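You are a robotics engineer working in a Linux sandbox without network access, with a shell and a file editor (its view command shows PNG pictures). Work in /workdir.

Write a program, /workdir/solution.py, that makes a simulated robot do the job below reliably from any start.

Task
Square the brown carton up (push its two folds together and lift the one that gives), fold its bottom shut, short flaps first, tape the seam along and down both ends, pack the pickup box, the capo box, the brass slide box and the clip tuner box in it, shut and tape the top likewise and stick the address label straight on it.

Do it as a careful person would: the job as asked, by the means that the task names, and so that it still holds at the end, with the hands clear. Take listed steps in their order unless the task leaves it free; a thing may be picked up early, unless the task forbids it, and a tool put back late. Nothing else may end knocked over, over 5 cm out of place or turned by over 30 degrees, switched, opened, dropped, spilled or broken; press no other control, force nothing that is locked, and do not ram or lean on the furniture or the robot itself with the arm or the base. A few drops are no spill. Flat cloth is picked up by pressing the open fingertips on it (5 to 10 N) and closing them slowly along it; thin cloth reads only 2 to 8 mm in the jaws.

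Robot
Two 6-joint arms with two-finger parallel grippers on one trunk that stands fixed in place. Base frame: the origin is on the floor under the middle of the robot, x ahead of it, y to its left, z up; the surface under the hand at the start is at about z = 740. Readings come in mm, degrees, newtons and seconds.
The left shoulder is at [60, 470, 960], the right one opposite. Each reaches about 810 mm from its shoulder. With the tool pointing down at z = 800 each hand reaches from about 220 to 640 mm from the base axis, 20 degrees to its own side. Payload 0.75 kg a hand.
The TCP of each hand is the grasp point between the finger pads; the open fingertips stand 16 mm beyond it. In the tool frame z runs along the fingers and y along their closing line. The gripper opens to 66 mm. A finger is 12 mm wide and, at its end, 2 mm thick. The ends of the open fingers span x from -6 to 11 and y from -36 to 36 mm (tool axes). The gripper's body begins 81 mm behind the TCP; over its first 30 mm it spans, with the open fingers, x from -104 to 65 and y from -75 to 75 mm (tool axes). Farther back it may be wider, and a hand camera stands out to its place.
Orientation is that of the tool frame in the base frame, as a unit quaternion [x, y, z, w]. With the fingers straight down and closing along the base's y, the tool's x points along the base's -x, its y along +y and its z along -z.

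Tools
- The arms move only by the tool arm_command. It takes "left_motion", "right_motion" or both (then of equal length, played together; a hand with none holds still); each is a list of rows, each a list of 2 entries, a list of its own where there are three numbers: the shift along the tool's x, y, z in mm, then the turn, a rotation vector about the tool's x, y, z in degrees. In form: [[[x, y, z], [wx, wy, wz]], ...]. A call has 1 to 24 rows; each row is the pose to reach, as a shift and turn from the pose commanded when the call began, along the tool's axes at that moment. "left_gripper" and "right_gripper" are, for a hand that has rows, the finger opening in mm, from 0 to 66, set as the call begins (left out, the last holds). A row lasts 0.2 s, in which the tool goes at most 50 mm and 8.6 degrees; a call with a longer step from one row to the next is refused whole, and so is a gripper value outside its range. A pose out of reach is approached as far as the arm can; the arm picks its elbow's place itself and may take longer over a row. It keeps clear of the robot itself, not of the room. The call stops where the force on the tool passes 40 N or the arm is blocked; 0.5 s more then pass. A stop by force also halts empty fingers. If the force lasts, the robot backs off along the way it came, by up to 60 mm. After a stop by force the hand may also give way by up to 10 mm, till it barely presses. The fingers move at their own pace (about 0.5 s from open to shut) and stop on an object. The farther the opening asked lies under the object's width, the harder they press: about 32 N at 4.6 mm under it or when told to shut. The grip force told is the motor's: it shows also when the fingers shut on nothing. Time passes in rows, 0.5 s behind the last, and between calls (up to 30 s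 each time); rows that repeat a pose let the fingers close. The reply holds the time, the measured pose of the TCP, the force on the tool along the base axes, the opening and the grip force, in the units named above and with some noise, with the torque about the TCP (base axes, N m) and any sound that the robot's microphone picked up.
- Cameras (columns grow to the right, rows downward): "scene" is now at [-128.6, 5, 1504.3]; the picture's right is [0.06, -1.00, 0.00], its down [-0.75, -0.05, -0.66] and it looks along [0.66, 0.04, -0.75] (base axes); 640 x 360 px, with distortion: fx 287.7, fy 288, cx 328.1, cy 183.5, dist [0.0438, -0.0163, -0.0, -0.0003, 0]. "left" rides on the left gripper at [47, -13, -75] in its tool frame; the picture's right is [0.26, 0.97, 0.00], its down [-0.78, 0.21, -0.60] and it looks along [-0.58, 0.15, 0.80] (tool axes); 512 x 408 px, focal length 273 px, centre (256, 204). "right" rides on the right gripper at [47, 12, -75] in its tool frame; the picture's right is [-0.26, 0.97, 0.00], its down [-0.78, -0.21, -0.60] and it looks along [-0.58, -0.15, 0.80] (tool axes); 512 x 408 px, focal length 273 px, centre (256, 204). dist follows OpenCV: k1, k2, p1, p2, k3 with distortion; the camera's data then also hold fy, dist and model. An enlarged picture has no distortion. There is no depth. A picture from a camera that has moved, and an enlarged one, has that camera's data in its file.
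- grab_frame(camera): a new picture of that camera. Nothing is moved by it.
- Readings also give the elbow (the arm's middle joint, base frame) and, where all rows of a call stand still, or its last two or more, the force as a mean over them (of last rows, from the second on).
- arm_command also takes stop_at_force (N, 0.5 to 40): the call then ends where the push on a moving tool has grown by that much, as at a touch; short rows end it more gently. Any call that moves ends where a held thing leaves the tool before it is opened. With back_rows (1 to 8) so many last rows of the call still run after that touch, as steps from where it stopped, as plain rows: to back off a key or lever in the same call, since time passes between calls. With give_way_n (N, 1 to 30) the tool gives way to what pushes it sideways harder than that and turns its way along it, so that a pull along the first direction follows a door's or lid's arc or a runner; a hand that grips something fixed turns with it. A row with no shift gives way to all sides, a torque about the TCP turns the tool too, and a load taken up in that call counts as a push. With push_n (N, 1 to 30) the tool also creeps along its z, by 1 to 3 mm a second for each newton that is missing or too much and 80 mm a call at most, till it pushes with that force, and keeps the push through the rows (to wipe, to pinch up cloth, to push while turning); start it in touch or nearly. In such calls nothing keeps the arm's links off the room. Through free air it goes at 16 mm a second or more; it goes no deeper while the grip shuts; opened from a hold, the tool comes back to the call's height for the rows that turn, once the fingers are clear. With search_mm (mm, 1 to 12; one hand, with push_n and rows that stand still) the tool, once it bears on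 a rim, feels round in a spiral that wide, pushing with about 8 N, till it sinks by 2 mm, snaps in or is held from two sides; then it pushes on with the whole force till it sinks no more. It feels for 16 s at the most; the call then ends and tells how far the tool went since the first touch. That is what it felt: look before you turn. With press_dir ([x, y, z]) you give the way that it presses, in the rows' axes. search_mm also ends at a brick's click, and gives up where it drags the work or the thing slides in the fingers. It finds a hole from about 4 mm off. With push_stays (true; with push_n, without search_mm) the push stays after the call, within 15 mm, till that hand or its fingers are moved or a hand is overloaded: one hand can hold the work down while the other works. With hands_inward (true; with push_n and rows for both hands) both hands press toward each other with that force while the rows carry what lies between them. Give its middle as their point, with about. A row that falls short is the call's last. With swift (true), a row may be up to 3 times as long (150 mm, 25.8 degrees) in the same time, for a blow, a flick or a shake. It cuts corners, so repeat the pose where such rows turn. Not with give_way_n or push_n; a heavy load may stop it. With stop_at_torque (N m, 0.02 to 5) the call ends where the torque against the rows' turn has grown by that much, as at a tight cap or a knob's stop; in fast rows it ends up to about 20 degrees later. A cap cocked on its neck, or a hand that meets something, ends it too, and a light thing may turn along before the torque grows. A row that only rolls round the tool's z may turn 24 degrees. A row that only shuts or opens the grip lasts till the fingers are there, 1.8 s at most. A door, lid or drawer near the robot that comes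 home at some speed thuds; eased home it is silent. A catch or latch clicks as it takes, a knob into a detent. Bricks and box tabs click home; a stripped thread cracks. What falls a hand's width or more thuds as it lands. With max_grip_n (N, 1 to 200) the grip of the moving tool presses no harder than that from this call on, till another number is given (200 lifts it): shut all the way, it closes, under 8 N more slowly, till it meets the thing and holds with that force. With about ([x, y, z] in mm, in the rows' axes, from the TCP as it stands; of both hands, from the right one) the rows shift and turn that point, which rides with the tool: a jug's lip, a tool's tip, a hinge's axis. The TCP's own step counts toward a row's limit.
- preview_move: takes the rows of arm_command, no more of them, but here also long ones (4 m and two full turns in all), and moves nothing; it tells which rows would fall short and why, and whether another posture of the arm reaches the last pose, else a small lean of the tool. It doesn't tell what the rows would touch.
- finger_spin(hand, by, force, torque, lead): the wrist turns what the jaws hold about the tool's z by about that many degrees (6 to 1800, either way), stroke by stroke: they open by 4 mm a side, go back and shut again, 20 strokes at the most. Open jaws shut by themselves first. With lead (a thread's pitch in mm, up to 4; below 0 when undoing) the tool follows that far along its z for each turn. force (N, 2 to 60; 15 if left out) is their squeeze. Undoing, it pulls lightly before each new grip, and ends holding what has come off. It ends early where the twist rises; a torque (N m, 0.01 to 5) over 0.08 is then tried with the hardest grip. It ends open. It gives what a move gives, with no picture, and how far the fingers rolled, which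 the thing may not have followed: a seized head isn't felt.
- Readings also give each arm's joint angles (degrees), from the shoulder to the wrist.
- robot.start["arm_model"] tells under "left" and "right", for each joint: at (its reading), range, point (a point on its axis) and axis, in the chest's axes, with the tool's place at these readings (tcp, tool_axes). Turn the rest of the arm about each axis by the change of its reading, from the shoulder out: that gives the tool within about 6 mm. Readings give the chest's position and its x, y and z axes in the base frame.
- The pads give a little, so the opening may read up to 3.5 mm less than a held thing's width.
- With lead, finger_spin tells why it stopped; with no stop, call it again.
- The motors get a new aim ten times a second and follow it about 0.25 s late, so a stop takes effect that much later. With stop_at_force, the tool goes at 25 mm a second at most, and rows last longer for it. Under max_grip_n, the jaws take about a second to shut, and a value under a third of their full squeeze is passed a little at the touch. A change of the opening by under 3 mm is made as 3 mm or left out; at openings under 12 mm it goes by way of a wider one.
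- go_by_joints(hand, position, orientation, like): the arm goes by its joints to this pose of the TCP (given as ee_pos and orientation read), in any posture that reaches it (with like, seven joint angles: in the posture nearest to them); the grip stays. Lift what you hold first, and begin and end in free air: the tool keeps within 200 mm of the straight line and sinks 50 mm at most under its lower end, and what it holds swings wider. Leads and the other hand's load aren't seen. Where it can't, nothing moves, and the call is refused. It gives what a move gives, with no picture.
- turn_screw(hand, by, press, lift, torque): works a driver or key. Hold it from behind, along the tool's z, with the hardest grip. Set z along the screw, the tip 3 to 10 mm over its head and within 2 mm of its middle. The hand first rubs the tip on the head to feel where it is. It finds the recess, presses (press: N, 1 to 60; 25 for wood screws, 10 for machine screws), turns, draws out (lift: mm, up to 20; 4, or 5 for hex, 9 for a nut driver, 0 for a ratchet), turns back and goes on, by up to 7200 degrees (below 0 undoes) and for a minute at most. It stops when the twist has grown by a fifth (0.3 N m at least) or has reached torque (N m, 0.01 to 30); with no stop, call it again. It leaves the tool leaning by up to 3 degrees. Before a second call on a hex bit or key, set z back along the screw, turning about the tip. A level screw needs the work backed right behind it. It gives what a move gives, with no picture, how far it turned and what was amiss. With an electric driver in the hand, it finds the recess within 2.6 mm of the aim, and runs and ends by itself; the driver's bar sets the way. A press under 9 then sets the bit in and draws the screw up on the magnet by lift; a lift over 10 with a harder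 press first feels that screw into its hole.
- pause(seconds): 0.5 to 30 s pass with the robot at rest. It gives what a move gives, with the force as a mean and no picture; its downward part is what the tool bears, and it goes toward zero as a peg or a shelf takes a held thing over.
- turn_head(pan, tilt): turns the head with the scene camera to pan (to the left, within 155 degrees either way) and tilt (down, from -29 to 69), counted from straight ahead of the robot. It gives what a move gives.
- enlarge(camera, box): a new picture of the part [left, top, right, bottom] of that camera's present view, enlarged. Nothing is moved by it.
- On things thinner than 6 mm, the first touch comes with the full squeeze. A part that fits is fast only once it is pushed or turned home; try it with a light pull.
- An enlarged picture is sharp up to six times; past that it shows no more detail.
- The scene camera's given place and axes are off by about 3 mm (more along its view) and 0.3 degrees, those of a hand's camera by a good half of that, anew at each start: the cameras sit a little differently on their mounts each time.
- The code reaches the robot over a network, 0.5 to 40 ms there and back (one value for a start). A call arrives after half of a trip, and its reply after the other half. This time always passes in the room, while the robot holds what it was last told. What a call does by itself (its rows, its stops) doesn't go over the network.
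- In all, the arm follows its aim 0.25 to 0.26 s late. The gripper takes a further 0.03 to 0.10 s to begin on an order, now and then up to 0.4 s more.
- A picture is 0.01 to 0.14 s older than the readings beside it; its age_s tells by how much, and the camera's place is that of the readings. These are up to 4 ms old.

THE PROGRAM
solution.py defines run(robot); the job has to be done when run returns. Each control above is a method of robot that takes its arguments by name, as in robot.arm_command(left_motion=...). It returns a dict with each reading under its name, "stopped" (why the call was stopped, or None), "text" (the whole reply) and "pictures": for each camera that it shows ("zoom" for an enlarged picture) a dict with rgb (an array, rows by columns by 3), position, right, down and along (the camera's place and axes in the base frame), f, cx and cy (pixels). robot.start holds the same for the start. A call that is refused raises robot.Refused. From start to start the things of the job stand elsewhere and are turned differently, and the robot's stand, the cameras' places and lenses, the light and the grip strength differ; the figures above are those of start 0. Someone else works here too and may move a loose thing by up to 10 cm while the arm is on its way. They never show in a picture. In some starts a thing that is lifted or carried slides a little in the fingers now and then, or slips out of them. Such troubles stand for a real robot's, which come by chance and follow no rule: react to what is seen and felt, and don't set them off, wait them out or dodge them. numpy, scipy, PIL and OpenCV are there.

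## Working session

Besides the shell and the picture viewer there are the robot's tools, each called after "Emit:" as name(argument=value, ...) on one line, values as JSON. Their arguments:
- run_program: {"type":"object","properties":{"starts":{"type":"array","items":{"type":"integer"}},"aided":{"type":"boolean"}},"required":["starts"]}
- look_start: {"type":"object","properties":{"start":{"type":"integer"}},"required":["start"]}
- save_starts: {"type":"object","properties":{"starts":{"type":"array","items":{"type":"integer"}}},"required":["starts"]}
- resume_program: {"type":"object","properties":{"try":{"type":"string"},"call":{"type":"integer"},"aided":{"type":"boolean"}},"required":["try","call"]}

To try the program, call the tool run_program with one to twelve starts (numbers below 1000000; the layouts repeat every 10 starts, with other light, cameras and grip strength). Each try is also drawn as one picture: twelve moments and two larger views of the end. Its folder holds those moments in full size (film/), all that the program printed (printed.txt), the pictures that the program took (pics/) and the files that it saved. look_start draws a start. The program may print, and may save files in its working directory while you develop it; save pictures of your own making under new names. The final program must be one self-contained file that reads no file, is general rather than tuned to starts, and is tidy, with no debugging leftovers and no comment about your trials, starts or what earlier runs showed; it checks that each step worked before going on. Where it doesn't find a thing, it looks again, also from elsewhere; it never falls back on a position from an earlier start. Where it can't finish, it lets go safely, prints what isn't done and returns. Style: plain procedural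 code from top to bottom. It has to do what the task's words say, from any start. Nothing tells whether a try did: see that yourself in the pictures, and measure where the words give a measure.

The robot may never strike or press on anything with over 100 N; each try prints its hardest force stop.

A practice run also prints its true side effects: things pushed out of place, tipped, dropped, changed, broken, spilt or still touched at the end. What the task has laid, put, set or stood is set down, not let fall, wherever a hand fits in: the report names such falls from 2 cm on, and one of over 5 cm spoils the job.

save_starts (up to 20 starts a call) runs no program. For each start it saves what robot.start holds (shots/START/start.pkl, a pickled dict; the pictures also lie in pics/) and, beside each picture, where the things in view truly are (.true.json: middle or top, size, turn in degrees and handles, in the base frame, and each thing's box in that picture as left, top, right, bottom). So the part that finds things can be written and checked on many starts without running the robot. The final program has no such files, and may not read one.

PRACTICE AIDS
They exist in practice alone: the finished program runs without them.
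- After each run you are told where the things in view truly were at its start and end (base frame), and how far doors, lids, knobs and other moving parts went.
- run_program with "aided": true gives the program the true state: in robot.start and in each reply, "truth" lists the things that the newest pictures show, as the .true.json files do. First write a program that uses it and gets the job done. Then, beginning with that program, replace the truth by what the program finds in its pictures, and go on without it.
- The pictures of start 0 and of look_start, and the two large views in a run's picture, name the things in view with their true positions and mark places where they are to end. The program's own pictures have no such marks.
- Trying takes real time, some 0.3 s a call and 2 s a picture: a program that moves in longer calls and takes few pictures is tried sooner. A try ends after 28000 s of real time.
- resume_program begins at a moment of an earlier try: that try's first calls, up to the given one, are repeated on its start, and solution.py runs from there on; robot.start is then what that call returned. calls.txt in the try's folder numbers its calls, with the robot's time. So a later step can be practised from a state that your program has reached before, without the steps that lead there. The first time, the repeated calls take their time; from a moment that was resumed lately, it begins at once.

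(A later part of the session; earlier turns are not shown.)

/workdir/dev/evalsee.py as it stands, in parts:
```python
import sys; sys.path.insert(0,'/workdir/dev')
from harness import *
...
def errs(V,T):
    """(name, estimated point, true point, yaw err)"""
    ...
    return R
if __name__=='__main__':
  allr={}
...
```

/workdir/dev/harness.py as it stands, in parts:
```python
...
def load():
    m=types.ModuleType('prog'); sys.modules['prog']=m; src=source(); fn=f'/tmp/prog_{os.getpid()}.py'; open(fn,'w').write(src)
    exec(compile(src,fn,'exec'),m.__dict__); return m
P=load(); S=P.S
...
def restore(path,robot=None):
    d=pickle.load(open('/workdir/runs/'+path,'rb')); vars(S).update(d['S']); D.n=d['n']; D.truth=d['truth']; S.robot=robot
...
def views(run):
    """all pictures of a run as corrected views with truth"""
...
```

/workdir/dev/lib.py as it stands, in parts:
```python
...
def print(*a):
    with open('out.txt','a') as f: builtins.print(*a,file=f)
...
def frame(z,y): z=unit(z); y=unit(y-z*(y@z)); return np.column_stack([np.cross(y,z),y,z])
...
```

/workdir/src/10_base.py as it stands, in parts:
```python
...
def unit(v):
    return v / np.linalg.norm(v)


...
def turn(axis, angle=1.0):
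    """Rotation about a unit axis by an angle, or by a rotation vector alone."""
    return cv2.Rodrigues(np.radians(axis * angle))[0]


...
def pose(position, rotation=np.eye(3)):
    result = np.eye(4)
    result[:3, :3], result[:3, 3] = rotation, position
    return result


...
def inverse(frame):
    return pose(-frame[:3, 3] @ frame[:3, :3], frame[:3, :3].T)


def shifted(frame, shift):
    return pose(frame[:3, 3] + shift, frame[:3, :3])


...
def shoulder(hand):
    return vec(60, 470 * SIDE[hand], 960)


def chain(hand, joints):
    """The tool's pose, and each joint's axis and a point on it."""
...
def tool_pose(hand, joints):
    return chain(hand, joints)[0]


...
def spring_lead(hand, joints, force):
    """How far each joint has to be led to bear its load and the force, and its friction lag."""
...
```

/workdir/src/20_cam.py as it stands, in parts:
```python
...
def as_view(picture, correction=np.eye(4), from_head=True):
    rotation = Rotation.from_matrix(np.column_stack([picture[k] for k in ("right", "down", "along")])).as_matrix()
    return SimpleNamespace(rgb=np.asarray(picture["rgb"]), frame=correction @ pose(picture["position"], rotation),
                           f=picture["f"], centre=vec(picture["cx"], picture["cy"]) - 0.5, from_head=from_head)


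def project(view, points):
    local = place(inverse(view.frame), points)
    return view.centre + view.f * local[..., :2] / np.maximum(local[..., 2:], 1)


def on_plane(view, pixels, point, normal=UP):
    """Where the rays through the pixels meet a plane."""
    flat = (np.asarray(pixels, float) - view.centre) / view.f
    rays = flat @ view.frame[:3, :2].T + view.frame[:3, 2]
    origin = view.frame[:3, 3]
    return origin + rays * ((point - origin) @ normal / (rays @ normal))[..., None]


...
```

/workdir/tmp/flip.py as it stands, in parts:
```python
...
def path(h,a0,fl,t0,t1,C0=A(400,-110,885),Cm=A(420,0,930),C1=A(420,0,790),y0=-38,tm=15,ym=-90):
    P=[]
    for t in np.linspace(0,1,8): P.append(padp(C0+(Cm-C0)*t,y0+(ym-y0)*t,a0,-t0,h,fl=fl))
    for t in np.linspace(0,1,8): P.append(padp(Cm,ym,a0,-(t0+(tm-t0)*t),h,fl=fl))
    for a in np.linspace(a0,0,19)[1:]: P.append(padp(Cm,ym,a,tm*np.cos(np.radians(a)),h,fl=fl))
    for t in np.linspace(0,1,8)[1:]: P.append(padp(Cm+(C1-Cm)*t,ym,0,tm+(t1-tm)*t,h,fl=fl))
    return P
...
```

```bash
cd /workdir; cat > dev/cal4.py <<'EOF'
import sys; sys.path.insert(0,'/workdir/dev')
from harness import *
from prog import *
from builtins import print
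from evalsee import errs
np.set_printoptions(precision=2)
restore('062_start100/ck_cal.pkl')
def grav(h,q):
    S.load[h]=(0,TIP); return np.radians(spring_lead(h,q,np.zeros(3))[0])*STIFFNESS
data=[]
for run,lay in (('060_start10',0),('060_start11',1),('060_start13',3)):
    restore(f'062_start10{lay}/ck_cal.pkl')
    c=pickle.load(open(f'runs/{run}/calib.pkl','rb')); d=pickle.load(open(f'tmp/cal_{run}.pkl','rb'))
    T={}
    for v in views(f'062_start10{lay}'): T.update(v.truth)
    V=[as_view(p) for p in [c['scene']]+c['table']]; V[2]=V[2]; 
    P.find_flat_carton=lambda v:None; T.pop('brown carton',0); T.pop('red tape gun',0)
    R=errs(V,T); ref=as_view(d['Z'])
    shots=[]
    for s in d['shots']:
        if s['m'] is None: continue
        k=np.linspace(0,len(s['m'][0])-1,30).astype(int); v=as_view(dict(s['pic'],rgb=None))
        shots.append(SimpleNamespace(h=s['h'],q=s['q'],qc=s['qc'],v=v,rel=inverse(tool_pose(s['h'],s['q']))@v.frame,a=s['m'][0][k],b=s['m'][1][k],g=grav(s['h'],s['q'])))
    data.append((run,ref,R,shots,S.leaflet[:3,3]))
pickle.dump(data,open('tmp/cal4.pkl','wb'))
for run,ref,R,shots,_ in data: print(run,[(n,(a-b)[:2]) for n,a,b,y in R])
EOF
python3 dev/cal4.py
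cat > dev/cal5.py <<'EOF'
import sys; sys.path.insert(0,'/workdir/dev')
from harness import *
from prog import *
from builtins import print
np.set_printoptions(precision=2)
data=pickle.load(open('/workdir/tmp/cal4.pkl','rb'))
EXT={'flex':(6,lambda s,x:dict(dq=x*s.g*vec(0,.05,.05,1,1,3))),'play':(6,lambda s,x:dict(dq=x*.3*np.tanh(s.g/vec(1,.3,.3,.03,.03,.01)))),
 'dir':(6,lambda s,x:dict(dq=x*.3*np.sign(s.qc-s.q-np.degrees(s.g/STIFFNESS)*-1))),
 'gain':(6,lambda s,x:dict(dq=x*.01*(s.q-vec(45,20,90,0,60,0)))),'sin':(12,lambda s,x:dict(dq=x[:6]*sin(s.q)+x[6:]*cos(s.q))),
 'f':(3,lambda s,x:dict(f=x)),'base':(6,lambda s,x:dict(base=x)),'len':(3,lambda s,x:dict(len=x))}
def fit(d,ext,usetruth=True,shots=None):
    run,ref,R,sh,foot=d; sh=shots or sh; ne=sum(EXT[e][0] for e in ext); n=12+ne
    spread=np.r_[3,3,3,.3,.3,.3,30,5,100,([2,1,1,4,4,4,2,2,2,.2,.2,.2]+[1]*ne)*2]
    def mis(val,raw=False):
        x=val*spread; eye=pose(ref.frame[:3,3]); E=eye@pose(x[:3],turn(x[3:6]))@inverse(eye); nn=turn(UP,x[6])@turn(Y,30+x[7])@-X
        seen=SimpleNamespace(**{**vars(ref),'frame':E@ref.frame}); e=[]
        for s in sh:
            y=x[9+n*HANDS.index(s.h):][:n]; dq=y[:6].copy(); f=s.v.f; c=s.v.centre; B=np.eye(4); i=12; dl=None
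            for k in ext:
                m=EXT[k][1](s,y[i:i+EXT[k][0]]); i+=EXT[k][0]; dq+=m.get('dq',0)
                if 'f' in m: f=f*(1+.01*m['f'][0]); c=c+m['f'][1:]*2
                if 'base' in m: B=pose(shoulder(s.h))@pose(m['base'][:3]*3,turn(m['base'][3:]*.5))@pose(-shoulder(s.h))
                dl=m.get('len',dl)
            Tt,_,pt=chain(s.h,s.q+dq)
            if dl is not None: Tt=shifted(Tt,3*(dl[0]*unit(pt[2]-pt[1])+dl[1]*unit(pt[3]-pt[2])+dl[2]*Tt[:3,2]))
            e.append((project(SimpleNamespace(frame=B@Tt@pose(y[6:9],turn(y[9:12]))@s.rel,f=f,centre=c),on_plane(seen,s.a,foot+nn*x[8],nn))-s.b).ravel())
        tr=np.concatenate([(on_plane(seen,project(ref,a),b)-b)[:2] for _,a,b,_ in R])
        if raw: return np.array(e),tr,x
        return np.r_[val,np.concatenate(e),tr*usetruth]
    r=least_squares(mis,np.zeros(len(spread)),max_nfev=12); e,tr,x=mis(r.x,True); return e,tr,x,n
if __name__=='__main__':
  for d in data[2:]+data[:2]:
    for ext in [[]]+[[k] for k in EXT]:
        e,tr,x,n=fit(d,ext); k=np.array([s.h=='left' for s in d[3]])
        print(d[0][-2:],ext,'px',e[k].std().round(3),e[~k].std().round(3),'truth',tr.std().round(1),x[9+12:9+n],x[9+n+12:])
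EOF
time python3 dev/cal5.py
```

```text
MISSING clip tuner
060_start10 [('pickup', array([-2.35,  5.25])), ('capo', array([-4.25,  3.56])), ('clip tuner', array([-3.91,  3.39])), ('brass slide', array([-2.43,  5.86])), ('label', array([-1.67,  6.97]))]
060_start11 [('pickup', array([ 2.87, -1.23])), ('capo', array([ 4.83, -2.5 ])), ('brass slide', array([ 3.15, -2.18])), ('label', array([ 2.41, -1.97]))]
060_start13 [('pickup', array([-4.41,  1.19])), ('capo', array([-3.69, -0.54])), ('clip tuner', array([-4.33,  0.93])), ('brass slide', array([-3.5 ,  0.76])), ('label', array([-3.67,  1.4 ]))]
13 [] px 0.592 0.335 truth 2.7 [] []
13 ['flex'] px 0.511 0.284 truth 2.2 [ 0.   -0.25  2.15  0.68  0.53  0.62] [ 0.   -0.44  0.04 -0.36 -0.05  0.07]
13 ['play'] px 0.545 0.301 truth 2.4 [-0.   -0.    0.    0.51  0.38  0.15] [ 0.   -0.01 -0.05 -0.2   0.02  0.04]
13 ['dir'] px 0.575 0.31 truth 2.6 [ 0.02 -0.03  0.11 -0.07 -0.03 -0.06] [-0.06 -0.06 -0.03 -0.07 -0.07  0.05]
13 ['gain'] px 0.537 0.293 truth 2.1 [-0.12  0.19  0.58  0.12  0.4   0.17] [-0.03 -0.04 -0.01 -0.07  0.05 -0.01]
13 ['sin'] px 0.508 0.274 truth 2.0 [ 0.07  0.3  -0.01  0.09  0.59  0.12  0.19  0.39 -0.34  0.08  0.23  0.03] [-0.1   0.06  0.07 -0.12  0.04 -0.03 -0.1   0.16  0.   -0.   -0.02 -0.07]
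13 ['f'] px 0.592 0.334 truth 2.7 [ 0.2  -0.16 -0.04] [ 0.08  0.01 -0.16]
13 ['base'] px 0.487 0.286 truth 0.6 [ 2.43  1.21  0.17 -0.9  -1.54  0.17] [ 0.34 -1.   -0.58 -0.27  0.2   0.05]
13 ['len'] px 0.576 0.344 truth 2.1 [0.16 0.91 1.43] [-0.06  0.15 -0.33]
10 [] px 0.321 0.383 truth 2.2 [] []
10 ['flex'] px 0.3 0.335 truth 1.7 [ 0.   -0.76  0.21 -0.27 -0.06 -0.15] [-0.   -0.38  0.75 -0.27  0.12  0.52]
10 ['play'] px 0.309 0.336 truth 2.0 [ 0.    0.01  0.07 -0.23 -0.02 -0.07] [ 0.   -0.01  0.01 -0.37 -0.02  0.1 ]
10 ['dir'] px 0.304 0.373 truth 2.1 [-0.03  0.02 -0.02 -0.16 -0.02 -0.03] [-0.04 -0.02  0.02 -0.07 -0.03 -0.07]
10 ['gain'] px 0.293 0.325 truth 1.6 [ 0.23  0.35  0.15 -0.06  0.23 -0.02] [ 0.12  0.24  0.13 -0.06  0.17 -0.1 ]
10 ['sin'] px 0.292 0.331 truth 1.6 [ 0.05  0.11 -0.23 -0.06  0.04 -0.03  0.05  0.02  0.01 -0.03  0.07  0.01] [-0.1   0.16  0.04 -0.07  0.14 -0.04 -0.14  0.16 -0.1   0.02  0.01  0.08]
10 ['f'] px 0.315 0.376 truth 2.1 [-0.63  0.07 -0.13] [-0.16 -0.4   0.09]
10 ['base'] px 0.269 0.34 truth 0.3 [-0.78  1.24 -0.44 -0.38  0.8   0.1 ] [-1.66 -0.16 -0.67 -0.18  0.01  0.12]
10 ['len'] px 0.288 0.358 truth 0.8 [-1.   -0.97 -0.05] [-1.   -0.79 -0.3 ]
11 [] px 0.891 0.839 truth 3.8 [] []
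11 ['flex'] px 0.846 0.802 truth 2.7 [-0.   -1.22  1.42 -0.32 -0.11 -1.55] [ 0.    1.02  0.6  -0.26  0.02  1.46]
11 ['play'] px 0.871 0.809 truth 3.0 [-0.   -0.17  0.12 -0.34 -0.07 -0.22] [-0.   -0.04  0.13 -0.45 -0.17  0.34]
11 ['dir'] px 0.729 0.73 truth 2.6 [-0.09 -0.11  0.02 -0.72 -0.29 -0.03] [-0.01  0.2  -0.05 -0.17 -0.08 -0.19]
11 ['gain'] px 0.835 0.762 truth 2.4 [ 0.04  0.13  0.17 -0.14  0.3   0.01] [-0.24 -0.45 -0.4  -0.11 -0.36 -0.08]
11 ['sin'] px 0.813 0.73 truth 2.8 [ 0.14  0.13 -0.31 -0.06 -0.21 -0.11  0.43  0.21  0.18 -0.02 -0.27 -0.22] [-0.46 -0.41  0.04 -0.1  -0.3  -0.11 -0.07  0.15  0.35 -0.08  0.35 -0.11]
11 ['f'] px 0.889 0.834 truth 3.7 [ 0.23 -0.04  0.16] [-0.29  0.57 -0.6 ]
11 ['base'] px 0.871 0.818 truth 0.3 [-1.89  0.95  0.32  0.48 -0.63 -0.11] [ 0.31  0.18 -1.12  0.38  0.88 -0.01]
11 ['len'] px 0.875 0.823 truth 1.9 [-1.13 -0.67  0.33] [-0.24  0.24  0.02]
real	0m59.386s
user	1m16.064s
sys	0m0.173s
```

```bash
cd /workdir && ls && wc -l src/*.py dev/*.py
```

```text
dev
pics
runs
shots
solution.py
src
start0
tmp
  387 src/10_base.py
  150 src/20_cam.py
   88 src/30_see.py
   91 src/40_find.py
   15 src/90_run.py
   33 dev/cal1.py
   28 dev/cal2.py
   39 dev/cal3.py
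   26 dev/cal4.py
   35 dev/cal5.py
   41 dev/calsel.py
   35 dev/dry.py
   26 dev/evalsee.py
   32 dev/exp_flip.py
   32 dev/exp_hold.py
   20 dev/exp_label.py
   21 dev/exp_shut.py
   19 dev/exp_standup.py
   40 dev/exp_turn90.py
   29 dev/geo.py
   97 dev/harness.py
   39 dev/kin.py
  321 dev/lib.py
   14 dev/m.py
   12 dev/plot.py
   27 dev/sag.py
   34 dev/stiff.py
 1731 total
```

```bash
cd /workdir && cat src/10_base.py
```

```text
"""Set up the flat carton, pack the four boxes in it, tape it shut and label it.

Lengths are in mm, angles in degrees, forces in N. Poses are 4 x 4 matrices in the base frame.
"""
from types import SimpleNamespace

import cv2
import numpy as np
from scipy.optimize import least_squares, minimize
from scipy.spatial.transform import Rotation

HANDS = ("left", "right")
SIDE = {"left": 1, "right": -1}
TABLE = 740.0
X, Y, UP = np.eye(3)
TIP = np.array([0.0, 0.0, 16.0])

# What the program knows about the robot and the room; filled in by run().
S = SimpleNamespace()


class Failed(Exception):
    """A step could not be done."""


def need(condition, what):
    if not condition:
        raise Failed(what)


# ---------------------------------------------------------------- geometry

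def vec(*values):
    return np.array(values, float)


def unit(v):
    return v / np.linalg.norm(v)


def sin(angle):
    return np.sin(np.radians(angle))


def cos(angle):
    return np.cos(np.radians(angle))


def wrap(angle, period=360):
    return (angle + period / 2) % period - period / 2


def heading(angle):
    return vec(cos(angle), sin(angle), 0)


def bearing(v):
    return np.degrees(np.arctan2(v[1], v[0]))


def turn(axis, angle=1.0):
    """Rotation about a unit axis by an angle, or by a rotation vector alone."""
    return cv2.Rodrigues(np.radians(axis * angle))[0]


def turn_vector(rotation):
    return Rotation.from_matrix(rotation).as_rotvec(degrees=True)


def pose(position, rotation=np.eye(3)):
    result = np.eye(4)
    result[:3, :3], result[:3, 3] = rotation, position
    return result


def place(frame, points):
    return np.asarray(points, float) @ frame[:3, :3].T + frame[:3, 3]


def inverse(frame):
    return pose(-frame[:3, 3] @ frame[:3, :3], frame[:3, :3].T)


def shifted(frame, shift):
    return pose(frame[:3, 3] + shift, frame[:3, :3])


def flat_pose(x, y, yaw, z=TABLE):
    return pose((x, y, z), turn(UP, yaw))


def axes(along, closing):
    """Tool axes from the direction of the fingers and, roughly, their closing line."""
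    z = unit(along)
    y = unit(closing - z * (closing @ z))
    return np.column_stack([np.cross(y, z), y, z])


def pointing(yaw, pitch=0.0):
    """Tool axes with the fingers swung up from straight down toward the bearing yaw."""
    return axes(heading(yaw) * sin(pitch) - UP * cos(pitch), heading(yaw + 90))


def tip_at(point, rotation):
    return pose(point - rotation @ TIP, rotation)


# ---------------------------------------------------------------- model of the arms

UPPER_ARM, FOREARM, WRIST, CRANK = 305.9, 300.0, 199.7, 11.22
LIMITS = vec([-175, -104, 2, -175, -105, -175], [175, 70, 178, 175, 126, 175])
STIFFNESS = vec(80, 250, 250, 60, 100, 20)          # N m per radian
FRICTION = vec(0.28, 0.1, 0.21, 0.09, 0.1, 0.36)    # degrees of lag without load
READ_JOINTS = [0, 1, 3, 4, 5, 6]


def shoulder(hand):
    return vec(60, 470 * SIDE[hand], 960)


def chain(hand, joints):
    """The tool's pose, and each joint's axis and a point on it."""
    s = -SIDE[hand]
    waist = turn(UP, s * joints[0])
    forearm = waist @ turn(Y, joints[1] + joints[2])
    rolled = forearm @ turn(UP, s * joints[3])
    tool = rolled @ turn(Y, joints[4]) @ turn(UP, s * joints[5])
    root = shoulder(hand)
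    elbow = root + waist @ turn(Y, joints[1] + CRANK)[:, 2] * UPPER_ARM
    wrist = elbow + forearm[:, 2] * FOREARM
    lines = np.array([s * UP, waist[:, 1], waist[:, 1], s * forearm[:, 2], rolled[:, 1], s * tool[:, 2]])
    return pose(wrist + tool[:, 2] * WRIST, tool), lines, np.array([root, root, elbow, wrist, wrist, wrist])


def tool_pose(hand, joints):
    return chain(hand, joints)[0]


def joints_for(hand, goal, near=None):
    """Joint angles for a pose: those nearest to near, else with the wrist bent down. None if too far."""
    s = -SIDE[hand]
    wrist = place(goal, -WRIST * UP) - shoulder(hand)
    reach = np.linalg.norm(wrist)
    if not 60 < reach < UPPER_ARM + FOREARM - 3:
        return None
    waist, drop = bearing(wrist), np.degrees(np.arccos(wrist[2] / reach))
    a, b = (np.degrees(np.arccos((m * m + reach * reach - n * n) / (2 * m * reach)))
            for m, n in ((UPPER_ARM, FOREARM), (FOREARM, UPPER_ARM)))
    rest = (turn(UP, waist) @ turn(Y, drop + b)).T @ goal[:3, :3]
    down = vec(s * waist, drop - a - CRANK, a + b + CRANK, s * bearing(rest[:, 2]),
               np.degrees(np.arccos(np.clip(rest[2, 2], -1, 1))), s * bearing((-rest[2, 0], rest[2, 1])))
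    if near is None:
        return down
    options = [near + wrap(q - near) for q in (down, down * vec(1, 1, 1, 1, -1, 1) + vec(0, 0, 0, 180, 0, 180))]
    return min(options, key=lambda q: np.abs(q - near).sum())


def joint_margin(hand, joints):
    """How many degrees a posture is from the joint limits and from a straight wrist or elbow."""
    if joints is None:
        return -99.0
    read = joints - S.offset[hand]
    return min((read - LIMITS[0]).min(), (LIMITS[1] - read).min(), abs(read[4]) - 5, read[2] - 20)


def path_joints(hand, poses):
    """The first posture for a sequence of poses, and the smallest joint margin along it."""
    first = joints = joints_for(hand, poses[0])
    margin = joint_margin(hand, joints)
    for goal in poses[1:]:
        if joints is not None:
            joints = joints_for(hand, goal, joints)
            margin = min(margin, joint_margin(hand, joints))
    return first, margin


def spring_lead(hand, joints, force):
    """How far each joint has to be led to bear its load and the force, and its friction lag."""
    tool, lines, points = chain(hand, joints)

    def torque(point, pull):
        return (lines * np.cross(point - points, pull)).sum(1) / 1000

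    own = (torque(points[2], 3.65 * UP) * vec(1, 1, 0, 0, 0, 0) + torque(points[3], 3.74 * UP)
           + torque(place(tool, (-10, 0, 100 - WRIST)), 4.86 * UP))
    weight, middle = S.load[hand]
    extra = torque(place(tool, middle), weight * UP) + torque(place(tool, S.contact[hand]), force)
    return np.degrees((own + extra) / STIFFNESS), FRICTION + 0.275 * np.degrees(np.abs(2 * own + extra) / STIFFNESS)


# ---------------------------------------------------------------- keeping clear

def hand_points(gap):
    """Points on the outline of the fingers and the gripper's body, in the tool frame."""
    points = [(x, s * (gap / 2 + 2 + 0.4 * back), 16 - back) for s in (1, -1) for back in (0, 12, 25, 45, 65, 86)
              for x in (-4 - 0.36 * back, 7 + 0.21 * back)]
    points += [(x, y, z) for x in (-20, 20) for y in (-75, -38, 0, 38, 75) for z in (-70, -97)]
    points += [(x, y, z) for x, z in ((62, -72), (65, -110), (-60, -88), (-108, -90), (-110, -135), (30, -200),
                                      (-35, -200)) for y in (-30, 0, 30)]
    return np.array(points, float)


def block(frame, size):
    """An obstacle: a box of that size standing on the frame's origin."""
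    return frame, np.asarray(size, float)


def clearance(points, blocks):
    """The smallest distance of the points from the blocks, below zero inside one."""
    least = 999.0
    for frame, size in blocks:
        out = np.abs(place(inverse(frame), points) - UP * size / 2) - size / 2
        least = min(least, (np.linalg.norm(np.maximum(out, 0), axis=1) + np.minimum(out.max(1), 0)).min())
    return least


def arm_points(hand, joints):
    tool, _, points = chain(hand, joints)
    forearm = np.linspace(points[2], points[3], 7) - 35 * UP
    return np.vstack([place(tool, np.vstack([hand_points(S.gap[hand]), S.held[hand]])), forearm])


def other(hand):
    return HANDS[hand == "left"]


def room_for(hand, postures):
    """The smallest clearance of the arm in these postures from the room and from the other arm."""
    points = np.vstack([arm_points(hand, joints) for joints in postures])
    partner = arm_points(other(hand), S.joints[other(hand)])
    apart = np.linalg.norm(points[:, None] - partner, axis=2).min()
    return min(clearance(points, S.blocks.values()), apart - 35)


# ---------------------------------------------------------------- moving

def read_joints(hand):
    return np.array(S.reading[hand + "_joint angles"])[READ_JOINTS]


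def actual(hand):
    """Where the tool truly is."""
    joints = read_joints(hand)
    read = pose(S.reading[hand + "_ee_pos"], Rotation.from_quat(S.reading[hand + "_orientation"]).as_matrix())
    return tool_pose(hand, joints + S.offset[hand]) @ inverse(tool_pose(hand, joints)) @ read


def aim(hand):
    """Where the tool is meant to be."""
    return tool_pose(hand, S.joints[hand])


def gap_of(hand):
    return S.reading[hand + "_finger_gap"]


def anchor_command(hand):
    """Give the arm an absolute command where it stands, since rows are only relative to the last one."""
    joints = read_joints(hand)
    S.joints[hand], S.force[hand], S.way[hand] = joints + S.offset[hand], np.zeros(3), np.zeros(6)
    S.sent[hand] = tool_pose(hand, joints + spring_lead(hand, S.joints[hand], np.zeros(3))[0])
    S.reading = S.robot.go_by_joints(hand=hand, position=S.sent[hand][:3, 3].tolist(),
                                     orientation=Rotation.from_matrix(S.sent[hand][:3, :3]).as_quat().tolist(),
                                     like=np.insert(joints, 2, 0).tolist())
    S.adrift.discard(hand)


def commands_for(hand, steps):
    """The poses to command so that the soft arm truly follows these (joints, force) steps."""
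    last = S.joints[hand] + spring_lead(hand, S.joints[hand], S.force[hand])[0]
    commands = []
    for joints, force in steps:
        lead, lag = spring_lead(hand, joints, force)
        S.way[hand] = np.clip(S.way[hand] + (joints + lead - last) / 0.15, -1, 1)
        last = joints + lead
        commands.append(tool_pose(hand, np.clip(last - S.offset[hand] + S.way[hand] * lag, *LIMITS)))
    return commands


def play(steps, grips, options):
    """Send equally long lists of (joints, force) steps. Returns why they were stopped, or None."""
    commands = {hand: commands_for(hand, steps[hand]) for hand in steps}
    for start in range(0, len(next(iter(steps.values()))), 24):
        request = dict(options)
        for hand in steps:
            rows = [inverse(S.sent[hand]) @ command for command in commands[hand][start:start + 24]]
            request[hand + "_motion"] = [[row[:3, 3].tolist(), turn_vector(row[:3, :3]).tolist()] for row in rows]
            if hand in grips:
                request[hand + "_gripper"] = S.gap[hand] = float(grips[hand])
        S.reading = S.robot.arm_command(**request)
        S.heard += S.reading.get("heard") or ""
        stopped = S.reading["stopped"] or next((key for key in S.reading if "out of reach" in key), None)
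        for hand in steps:
            S.joints[hand], S.force[hand] = steps[hand][start:start + 24][-1]
            S.sent[hand] = commands[hand][start:start + 24][-1]
            if stopped:
                S.joints[hand] = read_joints(hand) + S.offset[hand]
                S.sent[hand] = tool_pose(hand, read_joints(hand) + spring_lead(hand, S.joints[hand], S.force[hand])[0])
                S.adrift.add(hand)
        if stopped:
            return stopped
    return None


def move(left=None, right=None, step=25.0, swing=6.0, hold=0, grips=None, **options):
    """Move along straight lines through waypoints, each a pose or a pair of pose and force to exert.

    step and swing are the most mm and degrees per row. Returns why the move was stopped, or None.
    """
    grips = grips or {}
    ways = {hand: way for hand, way in zip(HANDS, (left, right)) if way is not None or hand in grips}
    for hand, way in ways.items():
        way = [(aim(hand), S.force[hand])] + ([] if way is None else way if isinstance(way, list) else [way])
        ways[hand] = [point if isinstance(point, tuple) else (point, np.zeros(3)) for point in way]
    steps = {hand: [] for hand in ways}
    for index in range(max(2, *map(len, ways.values())) - 1):
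        legs = {hand: (way[min(index, len(way) - 1)], way[min(index + 1, len(way) - 1)]) for hand, way in ways.items()}
        spins = {hand: turn_vector(b[0][:3, :3] @ a[0][:3, :3].T) for hand, (a, b) in legs.items()}
        count = max(max(np.linalg.norm(b[0][:3, 3] - a[0][:3, 3]) / step, np.linalg.norm(spins[hand]) / swing,
                        np.linalg.norm(b[1] - a[1]) / 3, 1) for hand, (a, b) in legs.items())
        for hand, (a, b) in legs.items():
            for t in np.linspace(0, 1, int(np.ceil(count)) + 1)[1:]:
                goal = pose(a[0][:3, 3] * (1 - t) + b[0][:3, 3] * t, turn(spins[hand], t) @ a[0][:3, :3])
                joints = joints_for(hand, goal, steps[hand][-1][0] if steps[hand] else S.joints[hand])
                need(joints is not None, f"the {hand} hand cannot reach far enough")
                steps[hand].append((joints, a[1] * (1 - t) + b[1] * t))
    return play({hand: rows + rows[-1:] * hold for hand, rows in steps.items()}, grips, options)


def grip(hand, gap, **options):
    move(grips={hand: gap}, hold=3, **options)


def nudge(hand, *shifts, **options):
    """Shift the tool, without force, through these offsets from where it is meant to be."""
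    return move(**{hand: [shifted(aim(hand), shift) for shift in shifts]}, **options)


def sweep(hand, start, end, pace):
    """Postures on the straight line in joint space, close enough together to be rows."""
    coarse = [tool_pose(hand, joints) for joints in np.linspace(start, end, 9)]
    changes = [inverse(a) @ b for a, b in zip(coarse, coarse[1:])]
    count = 8 * max(max(np.linalg.norm(c[:3, 3]) / 36, np.linalg.norm(turn_vector(c[:3, :3])) / 6.5) for c in changes)
    count = int(np.ceil(max(count, np.abs(end - start).max() / 9, 1e-3) / pace))
    return list(np.linspace(start, end, count + 1)[1:])


def raised(hand, joints, height):
    """The posture with the tool that much higher, drawn in toward the shoulder as far as need be."""
    tool = tool_pose(hand, joints)
    inward = unit((shoulder(hand) - place(tool, -WRIST * UP)) * vec(1, 1, 0))
    for pull in range(0, height + 1, 20):
        higher = joints_for(hand, shifted(tool, UP * height + inward * pull), joints)
        if higher is not None and higher[2] > 30:
            return np.r_[higher[:3], higher[3:] if joint_margin(hand, higher) > 2 else joints[3:]]
    return joints


def travel(hand, goal, gap=None, pace=1.0):
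    """Take the arm through free air to a pose or a posture, as high over the things as it has to."""
    end = joints_for(hand, goal) if goal.ndim == 2 else goal
    need(joint_margin(hand, end) > 0, f"the {hand} hand cannot take the pose that it needs")
    if hand in S.adrift:
        anchor_command(hand)
    start = S.joints[hand]
    enough = min(30, room_for(hand, [start]) - 2, room_for(hand, [end]) - 2)
    routes = []
    for first, last in ((0, 0), (0, 70), (70, 0), (70, 70), (0, 180), (180, 0), (70, 180), (180, 70), (180, 180),
                        (300, 300)):
        stops = [start, raised(hand, start, first), raised(hand, end, last), end]
        route = [joints for a, b in zip(stops, stops[1:]) for joints in sweep(hand, a, b, pace)]
        routes.append((room_for(hand, route), route))
        if routes[-1][0] >= enough:
            break
    room, route = max(routes, key=lambda entry: entry[0])
    need(room >= min(enough, 5), f"there is no free way for the {hand} hand")
    stopped = play({hand: [(joints, np.zeros(3)) for joints in route]}, {} if gap is None else {hand: gap}, {})
    if stopped and np.abs(S.joints[hand] - start).max() > 5:
        return travel(hand, end, pace=pace)
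    need(not stopped, f"the {hand} arm was stopped on its way: {stopped}")


def park(*hands):
    """Take hands out of the head camera's view of the table."""
    for hand in hands:
        travel(hand, pose((270, 500 * SIDE[hand], 1100), pointing(0)))
```

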